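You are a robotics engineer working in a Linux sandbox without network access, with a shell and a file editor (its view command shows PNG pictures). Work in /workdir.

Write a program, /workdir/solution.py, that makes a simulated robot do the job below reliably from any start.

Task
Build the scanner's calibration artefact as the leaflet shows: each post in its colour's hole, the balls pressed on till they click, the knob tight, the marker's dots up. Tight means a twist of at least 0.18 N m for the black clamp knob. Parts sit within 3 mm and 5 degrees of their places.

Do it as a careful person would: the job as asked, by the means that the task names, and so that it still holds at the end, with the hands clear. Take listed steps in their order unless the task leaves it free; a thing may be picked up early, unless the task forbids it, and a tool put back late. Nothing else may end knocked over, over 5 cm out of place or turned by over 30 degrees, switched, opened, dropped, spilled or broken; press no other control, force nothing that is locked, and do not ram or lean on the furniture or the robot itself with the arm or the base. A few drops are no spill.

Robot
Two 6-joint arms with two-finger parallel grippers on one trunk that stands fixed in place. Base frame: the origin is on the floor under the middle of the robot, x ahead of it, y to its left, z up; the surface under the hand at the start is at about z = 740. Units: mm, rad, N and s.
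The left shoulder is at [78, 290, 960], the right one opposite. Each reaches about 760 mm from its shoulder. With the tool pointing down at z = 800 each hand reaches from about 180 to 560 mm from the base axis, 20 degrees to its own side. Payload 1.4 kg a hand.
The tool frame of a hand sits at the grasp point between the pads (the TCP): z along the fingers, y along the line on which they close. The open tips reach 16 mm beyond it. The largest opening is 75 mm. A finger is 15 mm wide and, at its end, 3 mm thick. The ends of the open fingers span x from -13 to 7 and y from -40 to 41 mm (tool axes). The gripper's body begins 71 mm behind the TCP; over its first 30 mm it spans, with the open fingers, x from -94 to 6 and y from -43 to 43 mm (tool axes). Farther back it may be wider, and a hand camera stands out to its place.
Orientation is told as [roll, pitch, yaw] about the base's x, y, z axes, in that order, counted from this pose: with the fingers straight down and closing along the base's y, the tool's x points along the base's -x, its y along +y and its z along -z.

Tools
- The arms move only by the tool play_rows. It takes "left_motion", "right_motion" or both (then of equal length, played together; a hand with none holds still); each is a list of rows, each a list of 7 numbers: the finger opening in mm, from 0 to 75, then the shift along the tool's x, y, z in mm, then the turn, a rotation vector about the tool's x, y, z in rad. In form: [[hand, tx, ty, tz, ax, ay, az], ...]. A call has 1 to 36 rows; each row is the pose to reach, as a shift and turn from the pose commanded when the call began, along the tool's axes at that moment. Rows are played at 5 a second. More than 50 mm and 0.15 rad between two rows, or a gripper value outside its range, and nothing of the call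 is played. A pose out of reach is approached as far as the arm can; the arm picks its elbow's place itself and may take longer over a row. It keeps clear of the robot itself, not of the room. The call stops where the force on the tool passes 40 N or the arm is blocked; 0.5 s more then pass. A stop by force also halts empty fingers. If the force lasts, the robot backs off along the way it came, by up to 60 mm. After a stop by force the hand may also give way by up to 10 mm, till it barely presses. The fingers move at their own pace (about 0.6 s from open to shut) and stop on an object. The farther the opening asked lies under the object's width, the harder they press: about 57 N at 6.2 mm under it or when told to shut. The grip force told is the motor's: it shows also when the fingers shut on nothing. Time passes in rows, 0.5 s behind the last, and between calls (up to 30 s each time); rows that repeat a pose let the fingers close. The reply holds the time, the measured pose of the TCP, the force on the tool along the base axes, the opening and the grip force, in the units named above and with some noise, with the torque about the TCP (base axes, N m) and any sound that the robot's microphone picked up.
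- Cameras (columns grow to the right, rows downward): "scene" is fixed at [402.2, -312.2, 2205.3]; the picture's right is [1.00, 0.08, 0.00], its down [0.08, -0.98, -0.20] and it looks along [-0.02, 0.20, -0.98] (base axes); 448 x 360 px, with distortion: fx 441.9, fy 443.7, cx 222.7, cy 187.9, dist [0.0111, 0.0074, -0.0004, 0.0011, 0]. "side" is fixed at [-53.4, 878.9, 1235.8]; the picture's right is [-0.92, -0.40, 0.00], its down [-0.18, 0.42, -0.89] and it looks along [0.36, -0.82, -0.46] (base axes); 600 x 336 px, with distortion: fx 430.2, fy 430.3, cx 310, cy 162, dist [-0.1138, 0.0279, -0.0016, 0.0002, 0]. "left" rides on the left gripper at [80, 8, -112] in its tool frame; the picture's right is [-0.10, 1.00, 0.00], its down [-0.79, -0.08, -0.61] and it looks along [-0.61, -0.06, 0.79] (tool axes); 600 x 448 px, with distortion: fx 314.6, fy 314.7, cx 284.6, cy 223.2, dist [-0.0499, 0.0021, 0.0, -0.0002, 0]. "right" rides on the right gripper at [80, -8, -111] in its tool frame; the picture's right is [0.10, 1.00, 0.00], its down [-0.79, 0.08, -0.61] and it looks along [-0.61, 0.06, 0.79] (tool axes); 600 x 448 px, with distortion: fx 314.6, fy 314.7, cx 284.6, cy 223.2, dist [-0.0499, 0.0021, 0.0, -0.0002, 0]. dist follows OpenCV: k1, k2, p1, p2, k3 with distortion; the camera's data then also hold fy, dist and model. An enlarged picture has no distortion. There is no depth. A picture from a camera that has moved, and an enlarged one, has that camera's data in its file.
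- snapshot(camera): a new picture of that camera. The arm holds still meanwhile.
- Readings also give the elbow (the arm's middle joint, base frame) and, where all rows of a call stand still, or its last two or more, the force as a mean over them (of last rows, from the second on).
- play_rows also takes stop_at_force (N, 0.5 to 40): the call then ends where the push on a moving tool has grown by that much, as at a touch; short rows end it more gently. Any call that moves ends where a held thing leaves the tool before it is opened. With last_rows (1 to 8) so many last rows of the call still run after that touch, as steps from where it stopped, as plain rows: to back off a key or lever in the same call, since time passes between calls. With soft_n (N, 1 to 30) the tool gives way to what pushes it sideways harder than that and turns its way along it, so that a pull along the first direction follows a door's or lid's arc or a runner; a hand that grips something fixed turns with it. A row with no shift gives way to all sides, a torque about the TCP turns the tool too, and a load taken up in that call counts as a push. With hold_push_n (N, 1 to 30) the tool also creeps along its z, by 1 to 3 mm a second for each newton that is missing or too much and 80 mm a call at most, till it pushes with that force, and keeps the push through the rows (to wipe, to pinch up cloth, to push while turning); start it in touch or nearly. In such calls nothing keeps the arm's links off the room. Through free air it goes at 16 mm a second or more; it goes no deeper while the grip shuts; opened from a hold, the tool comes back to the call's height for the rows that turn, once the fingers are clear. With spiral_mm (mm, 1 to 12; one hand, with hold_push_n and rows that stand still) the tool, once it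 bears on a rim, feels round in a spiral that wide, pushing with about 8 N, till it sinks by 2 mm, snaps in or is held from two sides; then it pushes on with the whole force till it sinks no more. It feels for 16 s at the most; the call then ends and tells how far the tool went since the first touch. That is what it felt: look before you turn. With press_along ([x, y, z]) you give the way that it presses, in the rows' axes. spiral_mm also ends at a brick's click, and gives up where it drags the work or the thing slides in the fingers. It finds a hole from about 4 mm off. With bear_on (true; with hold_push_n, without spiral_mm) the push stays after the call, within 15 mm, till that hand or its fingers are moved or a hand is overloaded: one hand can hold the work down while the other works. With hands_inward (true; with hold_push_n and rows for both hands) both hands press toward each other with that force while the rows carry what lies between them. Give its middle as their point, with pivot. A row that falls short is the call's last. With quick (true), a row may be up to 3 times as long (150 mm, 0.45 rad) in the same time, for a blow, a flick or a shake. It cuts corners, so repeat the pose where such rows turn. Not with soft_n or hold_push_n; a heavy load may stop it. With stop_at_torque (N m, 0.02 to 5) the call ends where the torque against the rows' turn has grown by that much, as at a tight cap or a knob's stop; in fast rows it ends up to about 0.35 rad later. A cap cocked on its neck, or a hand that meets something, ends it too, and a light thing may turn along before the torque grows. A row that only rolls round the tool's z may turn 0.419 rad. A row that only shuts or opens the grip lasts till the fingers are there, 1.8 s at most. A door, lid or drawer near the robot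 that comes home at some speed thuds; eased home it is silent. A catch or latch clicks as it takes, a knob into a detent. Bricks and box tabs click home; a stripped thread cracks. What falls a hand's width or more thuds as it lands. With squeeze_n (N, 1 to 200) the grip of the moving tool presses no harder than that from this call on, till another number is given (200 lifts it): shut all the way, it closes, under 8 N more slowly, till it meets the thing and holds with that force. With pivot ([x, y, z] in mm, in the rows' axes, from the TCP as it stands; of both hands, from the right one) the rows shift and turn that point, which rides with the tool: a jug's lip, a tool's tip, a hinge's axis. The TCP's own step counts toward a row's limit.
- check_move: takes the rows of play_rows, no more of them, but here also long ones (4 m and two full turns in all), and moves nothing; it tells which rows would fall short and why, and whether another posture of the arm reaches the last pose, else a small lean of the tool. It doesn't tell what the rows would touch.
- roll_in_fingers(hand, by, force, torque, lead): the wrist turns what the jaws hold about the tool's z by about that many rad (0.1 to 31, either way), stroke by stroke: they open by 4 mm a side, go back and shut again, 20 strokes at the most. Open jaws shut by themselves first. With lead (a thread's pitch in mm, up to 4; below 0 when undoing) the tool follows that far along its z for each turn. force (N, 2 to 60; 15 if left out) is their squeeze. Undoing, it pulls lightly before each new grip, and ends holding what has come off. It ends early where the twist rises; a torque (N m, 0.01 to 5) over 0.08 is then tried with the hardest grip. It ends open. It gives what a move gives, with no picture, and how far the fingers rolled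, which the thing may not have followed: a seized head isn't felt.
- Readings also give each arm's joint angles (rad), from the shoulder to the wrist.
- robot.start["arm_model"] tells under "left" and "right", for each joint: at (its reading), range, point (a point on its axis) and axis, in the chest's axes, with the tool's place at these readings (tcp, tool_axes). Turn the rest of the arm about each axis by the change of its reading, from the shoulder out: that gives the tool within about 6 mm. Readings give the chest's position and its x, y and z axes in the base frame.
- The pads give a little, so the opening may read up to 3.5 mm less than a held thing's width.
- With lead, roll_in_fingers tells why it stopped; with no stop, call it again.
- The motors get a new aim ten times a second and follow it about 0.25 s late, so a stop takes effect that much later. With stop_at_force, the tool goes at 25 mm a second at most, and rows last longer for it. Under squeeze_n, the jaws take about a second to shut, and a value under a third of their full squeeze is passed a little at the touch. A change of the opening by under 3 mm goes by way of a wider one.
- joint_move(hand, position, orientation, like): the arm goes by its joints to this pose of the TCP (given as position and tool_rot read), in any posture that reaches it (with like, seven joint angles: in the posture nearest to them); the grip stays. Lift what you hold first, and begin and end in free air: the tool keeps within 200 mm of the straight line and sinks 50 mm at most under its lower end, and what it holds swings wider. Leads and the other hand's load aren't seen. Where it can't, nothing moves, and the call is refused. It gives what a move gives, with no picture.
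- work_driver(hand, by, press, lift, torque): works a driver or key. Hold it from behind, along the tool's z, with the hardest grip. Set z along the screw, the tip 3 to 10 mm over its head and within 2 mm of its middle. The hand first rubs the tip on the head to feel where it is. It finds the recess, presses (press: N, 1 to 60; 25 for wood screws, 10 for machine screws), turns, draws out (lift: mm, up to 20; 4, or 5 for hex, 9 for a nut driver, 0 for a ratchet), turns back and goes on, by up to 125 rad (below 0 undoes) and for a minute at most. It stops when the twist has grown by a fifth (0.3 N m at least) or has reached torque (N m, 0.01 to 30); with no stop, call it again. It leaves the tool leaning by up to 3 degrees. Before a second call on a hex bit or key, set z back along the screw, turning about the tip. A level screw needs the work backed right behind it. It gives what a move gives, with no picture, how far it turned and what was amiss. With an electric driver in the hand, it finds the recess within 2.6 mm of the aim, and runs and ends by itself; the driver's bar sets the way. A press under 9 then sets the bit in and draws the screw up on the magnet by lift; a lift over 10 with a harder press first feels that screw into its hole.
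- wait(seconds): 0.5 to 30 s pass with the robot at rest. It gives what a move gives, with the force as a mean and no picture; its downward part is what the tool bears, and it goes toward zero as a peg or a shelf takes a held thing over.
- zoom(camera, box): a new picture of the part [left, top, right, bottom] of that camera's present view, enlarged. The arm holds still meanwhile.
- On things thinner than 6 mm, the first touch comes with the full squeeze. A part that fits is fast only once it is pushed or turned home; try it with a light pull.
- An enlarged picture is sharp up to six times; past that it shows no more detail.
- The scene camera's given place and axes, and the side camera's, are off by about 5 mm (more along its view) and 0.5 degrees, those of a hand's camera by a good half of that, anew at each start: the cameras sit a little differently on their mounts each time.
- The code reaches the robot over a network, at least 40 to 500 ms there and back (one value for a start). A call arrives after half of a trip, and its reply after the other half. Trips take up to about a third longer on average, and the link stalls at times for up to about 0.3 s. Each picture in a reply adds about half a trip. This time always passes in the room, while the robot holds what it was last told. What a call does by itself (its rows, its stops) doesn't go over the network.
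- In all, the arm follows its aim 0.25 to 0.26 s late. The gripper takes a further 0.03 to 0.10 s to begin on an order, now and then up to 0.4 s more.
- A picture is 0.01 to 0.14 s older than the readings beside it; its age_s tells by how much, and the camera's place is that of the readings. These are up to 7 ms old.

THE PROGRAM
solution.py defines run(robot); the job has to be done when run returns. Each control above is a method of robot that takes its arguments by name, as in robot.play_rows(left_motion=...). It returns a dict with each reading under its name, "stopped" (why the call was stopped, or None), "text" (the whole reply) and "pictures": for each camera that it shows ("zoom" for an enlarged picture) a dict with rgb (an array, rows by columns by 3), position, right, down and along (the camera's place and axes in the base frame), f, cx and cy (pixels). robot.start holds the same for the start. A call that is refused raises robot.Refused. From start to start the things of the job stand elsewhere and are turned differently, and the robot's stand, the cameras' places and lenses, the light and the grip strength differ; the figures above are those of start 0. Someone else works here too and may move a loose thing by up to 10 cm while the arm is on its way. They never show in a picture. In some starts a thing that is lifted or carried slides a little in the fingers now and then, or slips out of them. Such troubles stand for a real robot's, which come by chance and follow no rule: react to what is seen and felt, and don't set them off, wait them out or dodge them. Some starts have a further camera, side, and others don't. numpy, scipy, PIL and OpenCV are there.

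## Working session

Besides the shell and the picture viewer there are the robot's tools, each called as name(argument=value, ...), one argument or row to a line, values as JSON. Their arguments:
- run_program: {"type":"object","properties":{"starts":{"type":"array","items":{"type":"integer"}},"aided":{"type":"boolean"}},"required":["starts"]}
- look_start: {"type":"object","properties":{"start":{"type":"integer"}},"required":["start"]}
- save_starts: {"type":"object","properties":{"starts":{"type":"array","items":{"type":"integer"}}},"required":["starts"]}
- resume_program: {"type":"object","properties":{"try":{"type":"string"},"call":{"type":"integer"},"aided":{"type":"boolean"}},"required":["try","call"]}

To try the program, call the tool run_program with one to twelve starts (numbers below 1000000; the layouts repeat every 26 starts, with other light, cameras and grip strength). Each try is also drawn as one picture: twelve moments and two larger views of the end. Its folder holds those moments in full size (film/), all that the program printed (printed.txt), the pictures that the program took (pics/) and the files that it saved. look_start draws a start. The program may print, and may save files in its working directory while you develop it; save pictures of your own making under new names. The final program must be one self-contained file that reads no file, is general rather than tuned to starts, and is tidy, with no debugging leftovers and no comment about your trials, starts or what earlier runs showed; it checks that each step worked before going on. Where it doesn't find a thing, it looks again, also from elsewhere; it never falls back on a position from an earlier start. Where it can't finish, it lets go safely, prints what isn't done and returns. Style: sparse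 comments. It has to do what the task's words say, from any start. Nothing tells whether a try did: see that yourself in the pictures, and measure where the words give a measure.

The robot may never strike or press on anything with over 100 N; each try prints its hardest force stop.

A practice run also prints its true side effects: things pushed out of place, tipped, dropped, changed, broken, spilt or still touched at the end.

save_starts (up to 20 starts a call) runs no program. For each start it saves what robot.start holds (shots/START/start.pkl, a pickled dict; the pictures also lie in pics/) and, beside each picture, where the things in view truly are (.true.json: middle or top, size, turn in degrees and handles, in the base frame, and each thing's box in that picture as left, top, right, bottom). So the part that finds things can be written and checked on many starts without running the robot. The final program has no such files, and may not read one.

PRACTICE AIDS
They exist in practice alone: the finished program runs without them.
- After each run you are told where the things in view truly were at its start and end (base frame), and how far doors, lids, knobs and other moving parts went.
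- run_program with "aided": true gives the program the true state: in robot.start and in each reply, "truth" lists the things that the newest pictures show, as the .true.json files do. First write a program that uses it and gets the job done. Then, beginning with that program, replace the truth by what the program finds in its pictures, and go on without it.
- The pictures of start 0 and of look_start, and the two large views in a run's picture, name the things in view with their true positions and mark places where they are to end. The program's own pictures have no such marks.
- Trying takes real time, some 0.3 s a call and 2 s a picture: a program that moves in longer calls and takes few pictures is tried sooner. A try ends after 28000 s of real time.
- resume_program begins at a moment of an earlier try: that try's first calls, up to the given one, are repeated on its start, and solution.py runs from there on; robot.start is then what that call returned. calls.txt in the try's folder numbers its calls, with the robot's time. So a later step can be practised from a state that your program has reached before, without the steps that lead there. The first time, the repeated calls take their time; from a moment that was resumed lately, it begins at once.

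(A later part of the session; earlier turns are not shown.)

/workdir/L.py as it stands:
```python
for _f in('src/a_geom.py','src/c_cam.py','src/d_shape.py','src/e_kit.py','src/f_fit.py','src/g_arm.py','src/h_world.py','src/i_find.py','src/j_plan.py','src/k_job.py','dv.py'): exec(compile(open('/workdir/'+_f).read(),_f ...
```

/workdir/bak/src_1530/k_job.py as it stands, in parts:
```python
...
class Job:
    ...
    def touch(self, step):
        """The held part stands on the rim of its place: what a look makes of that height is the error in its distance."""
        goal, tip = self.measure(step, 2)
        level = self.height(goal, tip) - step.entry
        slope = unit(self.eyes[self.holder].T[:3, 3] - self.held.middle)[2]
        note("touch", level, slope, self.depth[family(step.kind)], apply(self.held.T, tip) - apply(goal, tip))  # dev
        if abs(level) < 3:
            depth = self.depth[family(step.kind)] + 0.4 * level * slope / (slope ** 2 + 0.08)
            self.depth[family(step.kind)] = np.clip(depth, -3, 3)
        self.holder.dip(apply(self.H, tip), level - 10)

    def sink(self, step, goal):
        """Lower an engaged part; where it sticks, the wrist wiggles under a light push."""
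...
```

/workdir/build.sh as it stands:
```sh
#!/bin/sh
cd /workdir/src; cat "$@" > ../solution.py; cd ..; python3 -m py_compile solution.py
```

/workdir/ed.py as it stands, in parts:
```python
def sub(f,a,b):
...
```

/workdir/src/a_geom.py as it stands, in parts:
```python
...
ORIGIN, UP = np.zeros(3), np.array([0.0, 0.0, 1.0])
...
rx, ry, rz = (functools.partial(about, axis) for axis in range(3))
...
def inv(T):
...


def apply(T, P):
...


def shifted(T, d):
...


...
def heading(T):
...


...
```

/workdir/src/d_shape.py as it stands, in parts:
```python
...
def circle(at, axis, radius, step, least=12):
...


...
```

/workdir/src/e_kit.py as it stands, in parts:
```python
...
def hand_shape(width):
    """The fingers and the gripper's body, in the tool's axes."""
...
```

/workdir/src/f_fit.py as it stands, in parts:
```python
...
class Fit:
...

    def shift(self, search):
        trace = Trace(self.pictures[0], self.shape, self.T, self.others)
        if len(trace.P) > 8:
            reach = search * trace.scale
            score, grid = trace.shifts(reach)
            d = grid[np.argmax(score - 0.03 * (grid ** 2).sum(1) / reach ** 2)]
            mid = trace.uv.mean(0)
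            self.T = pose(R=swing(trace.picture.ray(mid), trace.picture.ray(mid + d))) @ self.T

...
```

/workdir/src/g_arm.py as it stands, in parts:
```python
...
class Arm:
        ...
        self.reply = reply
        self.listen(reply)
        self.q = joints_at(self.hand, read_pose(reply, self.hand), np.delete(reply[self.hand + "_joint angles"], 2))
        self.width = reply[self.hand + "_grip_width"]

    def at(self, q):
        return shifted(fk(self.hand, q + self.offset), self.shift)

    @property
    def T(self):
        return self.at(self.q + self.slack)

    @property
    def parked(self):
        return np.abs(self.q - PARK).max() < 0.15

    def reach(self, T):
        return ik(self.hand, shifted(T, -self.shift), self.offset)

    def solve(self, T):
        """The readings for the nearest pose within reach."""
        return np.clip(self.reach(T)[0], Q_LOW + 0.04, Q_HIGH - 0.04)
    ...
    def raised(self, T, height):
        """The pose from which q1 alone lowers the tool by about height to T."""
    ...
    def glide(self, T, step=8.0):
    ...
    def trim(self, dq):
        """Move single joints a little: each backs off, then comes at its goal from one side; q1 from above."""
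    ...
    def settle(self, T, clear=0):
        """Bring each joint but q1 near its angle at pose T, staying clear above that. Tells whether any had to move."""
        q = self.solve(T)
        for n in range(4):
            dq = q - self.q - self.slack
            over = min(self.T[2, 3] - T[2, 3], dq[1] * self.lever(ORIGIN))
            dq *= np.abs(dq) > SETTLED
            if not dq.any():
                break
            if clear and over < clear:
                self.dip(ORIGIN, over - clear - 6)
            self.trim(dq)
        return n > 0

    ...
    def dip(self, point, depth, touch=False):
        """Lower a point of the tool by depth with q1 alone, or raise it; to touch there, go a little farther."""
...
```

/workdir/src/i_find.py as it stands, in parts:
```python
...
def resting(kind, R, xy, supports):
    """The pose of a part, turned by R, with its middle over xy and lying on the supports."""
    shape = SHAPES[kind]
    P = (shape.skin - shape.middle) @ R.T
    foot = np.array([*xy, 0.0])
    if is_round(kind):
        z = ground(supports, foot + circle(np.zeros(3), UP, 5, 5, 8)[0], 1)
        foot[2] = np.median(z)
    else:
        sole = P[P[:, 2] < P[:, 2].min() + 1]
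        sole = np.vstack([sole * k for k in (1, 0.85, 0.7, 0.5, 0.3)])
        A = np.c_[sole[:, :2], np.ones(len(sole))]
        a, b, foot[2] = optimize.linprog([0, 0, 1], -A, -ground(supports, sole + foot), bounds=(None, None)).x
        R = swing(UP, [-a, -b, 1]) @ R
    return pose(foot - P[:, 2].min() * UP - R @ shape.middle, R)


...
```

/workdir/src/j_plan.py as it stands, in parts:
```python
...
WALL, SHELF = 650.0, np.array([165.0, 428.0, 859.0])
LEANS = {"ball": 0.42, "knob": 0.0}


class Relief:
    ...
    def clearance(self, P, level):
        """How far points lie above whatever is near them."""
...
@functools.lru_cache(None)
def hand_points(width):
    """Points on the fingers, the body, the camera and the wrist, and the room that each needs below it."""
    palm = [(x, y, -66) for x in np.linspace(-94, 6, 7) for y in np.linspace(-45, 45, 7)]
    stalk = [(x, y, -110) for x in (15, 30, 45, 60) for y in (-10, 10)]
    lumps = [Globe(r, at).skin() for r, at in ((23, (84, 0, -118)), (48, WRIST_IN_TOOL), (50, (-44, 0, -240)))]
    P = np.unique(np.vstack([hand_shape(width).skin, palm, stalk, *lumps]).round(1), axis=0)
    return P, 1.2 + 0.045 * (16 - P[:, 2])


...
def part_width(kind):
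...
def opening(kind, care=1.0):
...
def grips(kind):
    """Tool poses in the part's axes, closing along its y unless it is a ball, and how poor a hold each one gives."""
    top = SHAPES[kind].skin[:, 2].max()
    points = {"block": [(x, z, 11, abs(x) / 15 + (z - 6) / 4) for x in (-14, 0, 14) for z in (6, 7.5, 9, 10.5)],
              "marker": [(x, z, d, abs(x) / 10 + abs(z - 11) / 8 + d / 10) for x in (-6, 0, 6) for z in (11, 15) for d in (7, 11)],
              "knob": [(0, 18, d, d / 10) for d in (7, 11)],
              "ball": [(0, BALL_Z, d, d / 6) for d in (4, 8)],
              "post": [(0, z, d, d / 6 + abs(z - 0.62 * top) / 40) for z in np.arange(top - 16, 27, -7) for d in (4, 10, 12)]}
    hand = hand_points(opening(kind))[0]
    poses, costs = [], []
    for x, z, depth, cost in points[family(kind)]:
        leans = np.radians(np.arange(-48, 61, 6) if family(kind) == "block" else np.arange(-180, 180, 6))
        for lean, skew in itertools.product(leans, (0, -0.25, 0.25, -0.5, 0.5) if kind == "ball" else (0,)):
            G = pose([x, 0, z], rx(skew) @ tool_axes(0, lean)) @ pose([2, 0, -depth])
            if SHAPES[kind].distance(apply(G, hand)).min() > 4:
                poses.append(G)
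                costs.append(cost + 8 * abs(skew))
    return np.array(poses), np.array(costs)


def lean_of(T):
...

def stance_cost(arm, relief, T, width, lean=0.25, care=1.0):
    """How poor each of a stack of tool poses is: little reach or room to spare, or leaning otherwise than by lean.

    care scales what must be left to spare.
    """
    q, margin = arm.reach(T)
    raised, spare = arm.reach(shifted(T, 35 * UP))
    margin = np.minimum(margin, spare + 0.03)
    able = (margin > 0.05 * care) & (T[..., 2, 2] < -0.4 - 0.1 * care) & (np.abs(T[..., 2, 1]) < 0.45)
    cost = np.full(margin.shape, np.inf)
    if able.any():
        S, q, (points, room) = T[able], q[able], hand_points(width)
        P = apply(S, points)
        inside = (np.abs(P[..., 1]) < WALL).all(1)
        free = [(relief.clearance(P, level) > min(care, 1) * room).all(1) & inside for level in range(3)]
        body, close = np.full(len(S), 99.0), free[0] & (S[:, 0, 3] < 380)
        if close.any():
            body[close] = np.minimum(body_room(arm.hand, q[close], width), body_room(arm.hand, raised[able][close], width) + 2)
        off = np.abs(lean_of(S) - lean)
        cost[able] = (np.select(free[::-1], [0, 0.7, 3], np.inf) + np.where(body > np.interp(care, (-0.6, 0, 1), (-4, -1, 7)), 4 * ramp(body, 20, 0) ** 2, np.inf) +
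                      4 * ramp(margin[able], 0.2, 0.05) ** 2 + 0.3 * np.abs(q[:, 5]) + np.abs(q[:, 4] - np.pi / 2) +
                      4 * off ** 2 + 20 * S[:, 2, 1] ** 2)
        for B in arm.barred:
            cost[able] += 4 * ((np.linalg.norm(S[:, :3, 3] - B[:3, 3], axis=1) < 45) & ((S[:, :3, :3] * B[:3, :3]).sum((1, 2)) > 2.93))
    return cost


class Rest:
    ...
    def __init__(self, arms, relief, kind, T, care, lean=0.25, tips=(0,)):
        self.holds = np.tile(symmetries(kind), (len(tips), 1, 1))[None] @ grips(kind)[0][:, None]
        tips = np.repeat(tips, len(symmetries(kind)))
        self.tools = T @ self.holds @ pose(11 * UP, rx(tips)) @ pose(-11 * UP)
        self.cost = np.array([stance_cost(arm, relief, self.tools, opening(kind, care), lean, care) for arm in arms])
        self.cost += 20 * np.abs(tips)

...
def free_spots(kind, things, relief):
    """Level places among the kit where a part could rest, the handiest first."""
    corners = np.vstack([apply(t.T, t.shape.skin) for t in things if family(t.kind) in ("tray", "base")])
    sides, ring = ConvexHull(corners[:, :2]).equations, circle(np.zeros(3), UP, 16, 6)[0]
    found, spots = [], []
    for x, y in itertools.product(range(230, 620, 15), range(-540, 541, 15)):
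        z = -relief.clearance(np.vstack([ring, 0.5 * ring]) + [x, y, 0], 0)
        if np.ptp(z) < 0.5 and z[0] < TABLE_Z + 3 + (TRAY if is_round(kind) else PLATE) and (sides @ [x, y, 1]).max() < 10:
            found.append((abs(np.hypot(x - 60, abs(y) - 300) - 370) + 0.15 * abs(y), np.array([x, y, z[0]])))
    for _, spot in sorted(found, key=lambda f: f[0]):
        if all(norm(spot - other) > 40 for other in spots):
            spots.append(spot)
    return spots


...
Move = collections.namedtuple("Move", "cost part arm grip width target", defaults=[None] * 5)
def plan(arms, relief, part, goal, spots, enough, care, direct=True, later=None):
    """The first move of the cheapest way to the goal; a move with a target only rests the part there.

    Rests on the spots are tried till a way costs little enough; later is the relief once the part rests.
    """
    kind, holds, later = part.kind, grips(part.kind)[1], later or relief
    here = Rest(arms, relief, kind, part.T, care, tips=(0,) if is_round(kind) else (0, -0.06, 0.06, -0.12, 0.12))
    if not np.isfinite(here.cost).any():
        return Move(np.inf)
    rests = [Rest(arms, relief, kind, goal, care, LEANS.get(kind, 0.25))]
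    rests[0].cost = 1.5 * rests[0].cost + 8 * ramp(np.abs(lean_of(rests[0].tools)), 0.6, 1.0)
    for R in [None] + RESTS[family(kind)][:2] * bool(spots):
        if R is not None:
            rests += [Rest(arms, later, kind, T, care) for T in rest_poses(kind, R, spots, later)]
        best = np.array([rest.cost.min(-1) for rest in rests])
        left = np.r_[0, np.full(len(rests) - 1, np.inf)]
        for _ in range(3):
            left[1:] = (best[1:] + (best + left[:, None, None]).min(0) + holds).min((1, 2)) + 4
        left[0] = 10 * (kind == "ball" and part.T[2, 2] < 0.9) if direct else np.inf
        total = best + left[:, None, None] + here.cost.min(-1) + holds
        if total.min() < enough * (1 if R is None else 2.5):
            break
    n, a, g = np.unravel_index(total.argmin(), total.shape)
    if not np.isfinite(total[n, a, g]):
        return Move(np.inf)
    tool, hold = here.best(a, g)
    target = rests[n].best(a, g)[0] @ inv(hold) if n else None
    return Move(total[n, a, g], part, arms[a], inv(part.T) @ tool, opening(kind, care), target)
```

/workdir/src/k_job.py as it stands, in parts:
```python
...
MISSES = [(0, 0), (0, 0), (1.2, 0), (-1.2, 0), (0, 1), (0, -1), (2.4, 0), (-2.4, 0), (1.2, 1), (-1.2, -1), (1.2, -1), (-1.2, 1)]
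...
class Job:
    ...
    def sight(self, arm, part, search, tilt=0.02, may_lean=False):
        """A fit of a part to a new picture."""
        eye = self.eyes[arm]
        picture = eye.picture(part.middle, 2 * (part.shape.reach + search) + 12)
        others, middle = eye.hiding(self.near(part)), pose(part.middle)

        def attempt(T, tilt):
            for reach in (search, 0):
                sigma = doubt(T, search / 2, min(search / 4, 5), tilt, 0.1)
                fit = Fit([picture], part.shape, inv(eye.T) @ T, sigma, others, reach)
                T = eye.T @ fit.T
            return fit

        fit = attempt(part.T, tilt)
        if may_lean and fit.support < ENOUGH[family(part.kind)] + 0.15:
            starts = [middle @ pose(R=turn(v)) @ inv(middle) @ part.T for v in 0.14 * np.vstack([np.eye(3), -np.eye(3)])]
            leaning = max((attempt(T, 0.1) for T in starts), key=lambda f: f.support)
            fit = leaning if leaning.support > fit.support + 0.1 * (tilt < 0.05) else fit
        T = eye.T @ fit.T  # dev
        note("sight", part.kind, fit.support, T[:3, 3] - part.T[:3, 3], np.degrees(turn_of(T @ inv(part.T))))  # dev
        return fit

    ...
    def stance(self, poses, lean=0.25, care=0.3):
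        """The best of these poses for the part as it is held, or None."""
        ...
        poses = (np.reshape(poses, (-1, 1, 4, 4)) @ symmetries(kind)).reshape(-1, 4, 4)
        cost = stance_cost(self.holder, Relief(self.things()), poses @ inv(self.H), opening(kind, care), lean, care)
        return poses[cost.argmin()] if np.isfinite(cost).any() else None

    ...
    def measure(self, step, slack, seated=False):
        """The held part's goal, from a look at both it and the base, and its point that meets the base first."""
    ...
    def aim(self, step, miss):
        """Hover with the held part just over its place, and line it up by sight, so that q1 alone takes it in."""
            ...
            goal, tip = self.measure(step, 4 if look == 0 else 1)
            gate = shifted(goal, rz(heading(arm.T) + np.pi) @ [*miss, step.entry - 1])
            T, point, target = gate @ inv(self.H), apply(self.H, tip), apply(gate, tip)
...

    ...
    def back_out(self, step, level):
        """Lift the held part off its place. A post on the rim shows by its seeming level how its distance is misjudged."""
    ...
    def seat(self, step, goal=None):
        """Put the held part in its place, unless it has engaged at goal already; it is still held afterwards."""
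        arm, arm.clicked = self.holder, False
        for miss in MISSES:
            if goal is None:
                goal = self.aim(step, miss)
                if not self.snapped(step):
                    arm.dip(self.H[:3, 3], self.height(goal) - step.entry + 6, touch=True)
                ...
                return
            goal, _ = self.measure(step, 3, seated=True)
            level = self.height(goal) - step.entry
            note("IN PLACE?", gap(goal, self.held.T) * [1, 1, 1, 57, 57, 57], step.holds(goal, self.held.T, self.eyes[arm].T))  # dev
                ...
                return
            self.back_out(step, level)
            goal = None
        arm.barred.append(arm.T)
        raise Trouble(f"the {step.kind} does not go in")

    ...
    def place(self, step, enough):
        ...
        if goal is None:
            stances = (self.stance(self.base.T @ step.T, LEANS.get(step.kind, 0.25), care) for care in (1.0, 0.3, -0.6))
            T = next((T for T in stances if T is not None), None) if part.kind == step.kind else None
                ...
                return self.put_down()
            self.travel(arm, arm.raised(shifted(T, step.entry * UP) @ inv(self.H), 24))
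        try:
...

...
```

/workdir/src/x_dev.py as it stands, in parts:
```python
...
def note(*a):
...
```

```bash
cd /workdir; cat ed.py; cat > /tmp/e1.py <<'E'
exec(open('/workdir/ed.py').read())
P='j_plan.py'; K='k_job.py'; G='g_arm.py'
sub(P,'''def hand_points(width):
    """Points on the fingers, the body, the camera and the wrist, and the room that each needs below it."""
''','''def hand_points(width, shut=None):
    """Points on the fingers, also as shut, the body, the camera and the wrist, and the room that each needs below it."""
    tips = hand_shape(shut or width).skin
''')
sub(P,"np.vstack([hand_shape(width).skin, palm, stalk, *lumps])","np.vstack([hand_shape(width).skin, tips[tips[:, 2] > 0], palm, stalk, *lumps])")
sub(P,'''def stance_cost(arm, relief, T, width, lean=0.25, care=1.0):
    """How poor each of a stack of tool poses is: little reach or room to spare, or leaning otherwise than by lean.
''','''def stance_cost(arm, relief, T, width, lean=0.25, care=1.0, shut=None):
    """How poor each of a stack of tool poses is: little reach or room to spare, no view, or leaning otherwise than by lean.
''')
sub(P,"T[able], q[able], hand_points(width)","T[able], q[able], hand_points(width, shut)")
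sub(P,"        off = np.abs(lean_of(S) - lean)\n","        off, blind = np.abs(lean_of(S) - lean), (relief.clearance(apply(S, SIGHT_LINE), 0) < 0).any(1)\n")
sub(P,"4 * off ** 2 + 20 * S[:, 2, 1] ** 2)","4 * off ** 2 + 20 * S[:, 2, 1] ** 2 + 3 * blind)")
sub(P,'LEANS = {"ball": 0.42, "knob": 0.0}\n','LEANS = {"ball": 0.42, "knob": 0.0}\nSIGHT_LINE = np.linspace([75, 0, -103], [25, 0, -28], 8)\n')
sub(P,"opening(kind, care), lean, care) for arm in arms])","opening(kind, care), lean, care, part_width(kind)) for arm in arms])")
sub(P,"for x in (-6, 0, 6) for z in (11, 15) for d in (7, 11)]","for x in (-6, 0, 6) for z in (11, 14, 17) for d in (7, 11)]")
sub(P,'''    return Move(total[n, a, g], part, arms[a], inv(part.T) @ tool, opening(kind, care), target)''',
'''    widths = range(opening(kind, care), min(76, opening(kind) + 14), 3)
    costs = np.array([stance_cost(arms[a], relief, tool[None], width, care=care)[0] for width in widths])
    width = widths[np.cumprod(costs <= costs[0] + 0.5).sum() - 1]
    return Move(total[n, a, g], part, arms[a], inv(part.T) @ tool, width, target)''')
sub(P,"circle(np.zeros(3), UP, 16, 6)","circle(ORIGIN, UP, 16, 6)")
sub('i_find.py',"circle(np.zeros(3), UP, 5, 5, 8)","circle(ORIGIN, UP, 5, 5, 8)")
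sub(K,"poses @ inv(self.H), opening(kind, care), lean, care)","poses @ inv(self.H), opening(kind, care), lean, care, part_width(kind))")
sub(K,"self.stance(self.base.T @ step.T, LEANS","self.stance(shifted(self.base.T @ step.T, 2 * UP), LEANS")
sub(K,"shifted(T, step.entry * UP) @ inv(self.H), 24))","shifted(T, step.entry * UP) @ inv(self.H), 22))")
# evidence-weighted choice
sub(K,"key=lambda f: f.support)\n            fit = wide if wide.support > max(1.2 * fit.support, 0.9 * needed) else fit","key=lambda f: f.weight)\n            fit = wide if wide.weight > 1.3 * fit.weight and wide.support > 0.9 * needed else fit")
sub('f_fit.py','''    def shift(self, search):''','''    @property
    def weight(self):
        """How much of the outline is found, beyond what any picture would show by chance."""
        return (self.support - 0.15) * self.count

    def shift(self, search):''')
# settle
sub(G,'''            if clear and over < clear:
                self.dip(ORIGIN, over - clear - 6)
            self.trim(dq)
''','''            if clear and np.abs(dq).max() > 0.04:
                self.glide(self.raised(T, clear + 8))
                continue
            if clear and over < clear:
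                self.dip(ORIGIN, over - clear - 6)
            self.trim(dq)
''')
# feedback
sub(K,'''        arm, arm.clicked = self.holder, False
        for miss in MISSES:
            if goal is None:
                goal = self.aim(step, miss)
''','''        arm, arm.clicked, bias = self.holder, False, np.zeros(3)
        for miss in MISSES:
            miss = rz(heading(arm.T) + np.pi) @ [*miss, 0]
            if goal is None:
                goal = self.aim(step, miss - bias)
''')
sub(K,'''            goal, _ = self.measure(step, 3, seated=True)
''','''            goal, tip = self.measure(step, 3, seated=True)
''')
sub(K,'''            self.back_out(step, level)
            goal = None
''','''            if abs(level) < 3:
                bias += 0.6 * np.clip(apply(self.held.T, tip) - apply(goal, tip) - miss, -2, 2) * [1, 1, 0]
                note("bias", bias)  # dev
            self.back_out(step, level)
            goal, self.plain = None, 1.0
''')
sub(K,"gate = shifted(goal, rz(heading(arm.T) + np.pi) @ [*miss, step.entry - 1])","gate = shifted(goal, miss + (step.entry - 1) * UP)")
E
python3 /tmp/e1.py; ./build.sh $(cat lib.txt) z_run.py; grep -n "attempt" -c runs/029_start33/notes.txt; for r in runs/028_* runs/029_*; do grep " held " $r/notes.txt | tr -d '[]' | awk -v r=$r '{m=sqrt($4*$4+$5*$5+$6*$6); a=sqrt($7*$7+$8*$8+$9*$9); if(m>6.5||a>9) print r,$0}' | sed 's/  */ /g'; done
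```

```text
def sub(f,a,b):
    s=open('/workdir/src/'+f).read(); assert s.count(a)==1,(f,a,s.count(a)); open('/workdir/src/'+f,'w').write(s.replace(a,b))
def cut(f,a,b,new):
    """replace from the start of a up to (not including) b"""
    s=open('/workdir/src/'+f).read(); assert s.count(a)==1,(f,a,s.count(a)); i=s.index(a); j=s.index(b,i+1) if b else len(s); open('/workdir/src/'+f,'w').write(s[:i]+new+s[j:])
0
runs/028_start26 533 reply play_rows stopped in row 25 (left hand): the held thing left the tool; the commanded pose is now the measured one
runs/028_start26 533 stroke 133.96 2154.48 -0.06, -0.01, -0.08 stopped in row 25 (left hand): the held thing left the tool; the commanded pose is now the measured one
runs/028_start26 550 reply play_rows stopped in row 19 (left hand): the held thing left the tool; the commanded pose is now the measured one
runs/028_start26 550 stroke 97.38 2317.08 0.01, 0.06, -0.11 stopped in row 19 (left hand): the held thing left the tool; the commanded pose is now the measured one
runs/028_start27 181 reply play_rows stopped in row 11 (right hand): the held thing left the tool; the commanded pose is now the measured one
runs/028_start27 181 TROUBLE Trouble('stopped in row 11 (right hand): the held thing left the tool; the commanded pose is now the measured one') (505.0, -33.0, 746.0, -178.0, 0)
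runs/028_start27 418 reply play_rows stopped in row 22 (right hand): the held thing left the tool; the commanded pose is now the measured one
runs/028_start27 418 stroke 118.26 2358.44 -0.1, 0.04, -0.1 stopped in row 22 (right hand): the held thing left the tool; the commanded pose is now the measured one
runs/028_start27 435 reply play_rows stopped in row 15 (right hand): the held thing left the tool; the commanded pose is now the measured one
runs/028_start27 435 stroke 73.01 2505.34 -0.03, -0.01, -0.05 stopped in row 15 (right hand): the held thing left the tool; the commanded pose is now the measured one
runs/028_start28 671 held 0.36 13.81 -0. -4.85 -0.33 -34.89 -1. 
runs/028_start28 674 held 0.47 -8.5 -0.33 12.03 0.2 34.89 1.13
runs/028_start29 652 reply play_rows stopped in row 23 (right hand): the held thing left the tool; the commanded pose is now the measured one
runs/028_start29 652 stroke 120.91 3378.94 0.0, -0.07, -0.08 stopped in row 23 (right hand): the held thing left the tool; the commanded pose is now the measured one
runs/028_start29 663 reply play_rows stopped in row 18 (right hand): the held thing left the tool; the commanded pose is now the measured one
runs/028_start29 663 stroke 89.45 3499.85 0.01, -0.04, -0.08 stopped in row 18 (right hand): the held thing left the tool; the commanded pose is now the measured one
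runs/028_start29 676 reply play_rows stopped in row 31 (right hand): the held thing left the tool; the commanded pose is now the measured one
runs/028_start29 676 stroke 169.63 3589.30 -0.03, -0.03, -0.1 stopped in row 31 (right hand): the held thing left the tool; the commanded pose is now the measured one
runs/028_start29 704 reply play_rows stopped in row 21 (right hand): the held thing left the tool; the commanded pose is now the measured one
runs/028_start29 704 stroke 118.86 28.65 -0.05, -0.02, -0.13 stopped in row 21 (right hand): the held thing left the tool; the commanded pose is now the measured one
runs/028_start29 725 reply play_rows stopped in row 23 (right hand): the held thing left the tool; the commanded pose is now the measured one
runs/028_start29 725 stroke 121.55 176.15 -0.01, -0.07, -0.06 stopped in row 23 (right hand): the held thing left the tool; the commanded pose is now the measured one
runs/028_start35 651 held 0.53 0.26 6.16 6.15 27.46 0.4 -0.51
runs/028_start35 689 held 0.48 0.19 3.3 -4.45 11.93 -0.51 0.18
runs/028_start35 696 held 0.58 -0.11 -2.28 5.18 -12.48 0.09 -0.28
runs/028_start45 511 held 0.63 4.09 0.17 -2.61 -0.79 -23.47 2. 
runs/028_start45 543 held 0.35 -1.18 -0.08 6.91 -0.62 2.65 0.43
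runs/028_start45 600 held 0.46 0.79 0.47 -10.03 0.72 -4.01 0.39
runs/028_start45 619 held 0.44 -8.47 0.47 9.02 -0.76 3.44 -0.04
runs/029_start32 517 reply play_rows stopped in row 18 (left hand): the held thing left the tool; the commanded pose is now the measured one
runs/029_start32 517 TROUBLE Trouble('stopped in row 18 (left hand): the held thing left the tool; the commanded pose is now the measured one') (512.0, -21.0, 777.0, -32.0, 8)
runs/029_start33 55 held 0.65 1.37 0.13 -8.19 0.34 -10.51 -0.26
runs/029_start33 446 held 0.40 16. 0.01 -10.24 -1.05 -31.53 -0.37
runs/029_start35 682 held 0.53 -1.77 0.59 -6.52 0.87 3.03 -0.01
```

```bash
cd /workdir; ls; cat lib.txt; cat build.sh; wc src/*
```

```text
L.py
__pycache__
bak
body_rows.pkl
build.sh
cal2.pkl
caldata.pkl
dv.py
ed.py
g1.py
k0.py
k1.py
lib.txt
lv.py
m0.py
m1.py
m10.py
m11.py
m12.py
m2.py
m3.py
m4.py
m5.py
m6.py
m7.py
m8.py
m9.py
mock.py
mont.py
nt.sh
o1.txt
o2.txt
old
pics
pk.py
pk2.py
q1.py
q2.py
qq.py
rel.py
rel2.py
rel3.py
runs
shots
solution.py
src
start0
sv
t1.py
t10.py
t11.py
t12.py
t13.py
t14.py
t15.py
t16.py
t17.py
t18.py
t19.py
t2.py
t20.py
t21.py
t22.py
t23.py
t24.py
t25.py
t26.py
t27.py
t28.py
t29.py
t3.py
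t30.py
t31.py
t32.py
t33.py
t4.py
t40.py
t41.py
t42.py
t43.py
t44.py
t45.py
t5.py
t6.py
t7.py
t8.py
t9.py
tab.py
tr.py
tr2.py
v
a_geom.py c_cam.py d_shape.py e_kit.py f_fit.py g_arm.py h_world.py i_find.py j_plan.py k_job.py x_dev.py
#!/bin/sh
cd /workdir/src; cat "$@" > ../solution.py; cd ..; python3 -m py_compile solution.py
   159    793   4927 src/a_geom.py
    44    199   1679 src/b_arm0.py
    36    205   1469 src/c_cam.py
   154    864   6399 src/d_shape.py
    38    242   2208 src/e1.py
    19    189   1162 src/e10.py
    30    225   1581 src/e11.py
    54    484   3180 src/e12.py
    49    298   2418 src/e13.py
    16    131   1004 src/e14.py
    22    153   1257 src/e15.py
    17     85    881 src/e16.py
    12     70    653 src/e17.py
    36    290   2278 src/e18.py
    24    193   1492 src/e19.py
    25    208   1301 src/e2.py
    25    132   1289 src/e20.py
    40    241   2082 src/e21.py
    26    205   1711 src/e22.py
    35    232   1790 src/e3.py
    31    260   1972 src/e4.py
    25    219   1298 src/e5.py
    85    657   5108 src/e6.py
    20    138   1009 src/e7.py
    21    160   1338 src/e8.py
    21    188   1375 src/e9.py
   106    653   4577 src/e_kit.py
   198   1220   9623 src/f_fit.py
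   263   1581  12196 src/g_arm.py
   161   1151   8176 src/h_world.py
   173   1162   9214 src/i_find.py
   207   1538  10675 src/j_plan.py
   733   4741  38861 src/k_job.py
   107    685   5936 src/x_dev.py
    20     77    614 src/z_run.py
  3032  19869 152733 total
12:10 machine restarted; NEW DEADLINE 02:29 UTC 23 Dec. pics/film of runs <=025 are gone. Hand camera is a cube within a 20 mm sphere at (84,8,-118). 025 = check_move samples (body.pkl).
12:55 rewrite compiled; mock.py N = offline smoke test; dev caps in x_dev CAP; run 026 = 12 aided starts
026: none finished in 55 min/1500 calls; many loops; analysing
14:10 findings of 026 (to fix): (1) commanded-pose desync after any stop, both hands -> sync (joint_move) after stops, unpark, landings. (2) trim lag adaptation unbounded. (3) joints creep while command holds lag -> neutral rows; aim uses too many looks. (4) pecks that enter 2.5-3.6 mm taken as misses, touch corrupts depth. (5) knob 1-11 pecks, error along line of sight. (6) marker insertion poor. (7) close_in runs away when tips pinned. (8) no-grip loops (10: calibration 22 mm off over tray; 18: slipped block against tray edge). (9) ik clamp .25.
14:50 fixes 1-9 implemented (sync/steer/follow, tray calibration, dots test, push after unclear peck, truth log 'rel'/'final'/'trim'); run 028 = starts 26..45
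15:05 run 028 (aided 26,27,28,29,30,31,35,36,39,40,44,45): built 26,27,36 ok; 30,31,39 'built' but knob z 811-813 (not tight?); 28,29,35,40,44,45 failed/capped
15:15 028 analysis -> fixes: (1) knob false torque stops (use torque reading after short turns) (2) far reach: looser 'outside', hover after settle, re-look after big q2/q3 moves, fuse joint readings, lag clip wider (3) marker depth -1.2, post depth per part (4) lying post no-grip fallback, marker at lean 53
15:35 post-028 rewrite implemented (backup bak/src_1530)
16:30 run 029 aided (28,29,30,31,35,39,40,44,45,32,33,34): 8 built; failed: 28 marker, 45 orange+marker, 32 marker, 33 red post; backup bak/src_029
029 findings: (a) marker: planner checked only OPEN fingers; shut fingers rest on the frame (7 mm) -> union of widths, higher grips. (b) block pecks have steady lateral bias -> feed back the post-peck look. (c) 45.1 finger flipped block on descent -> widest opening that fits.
```

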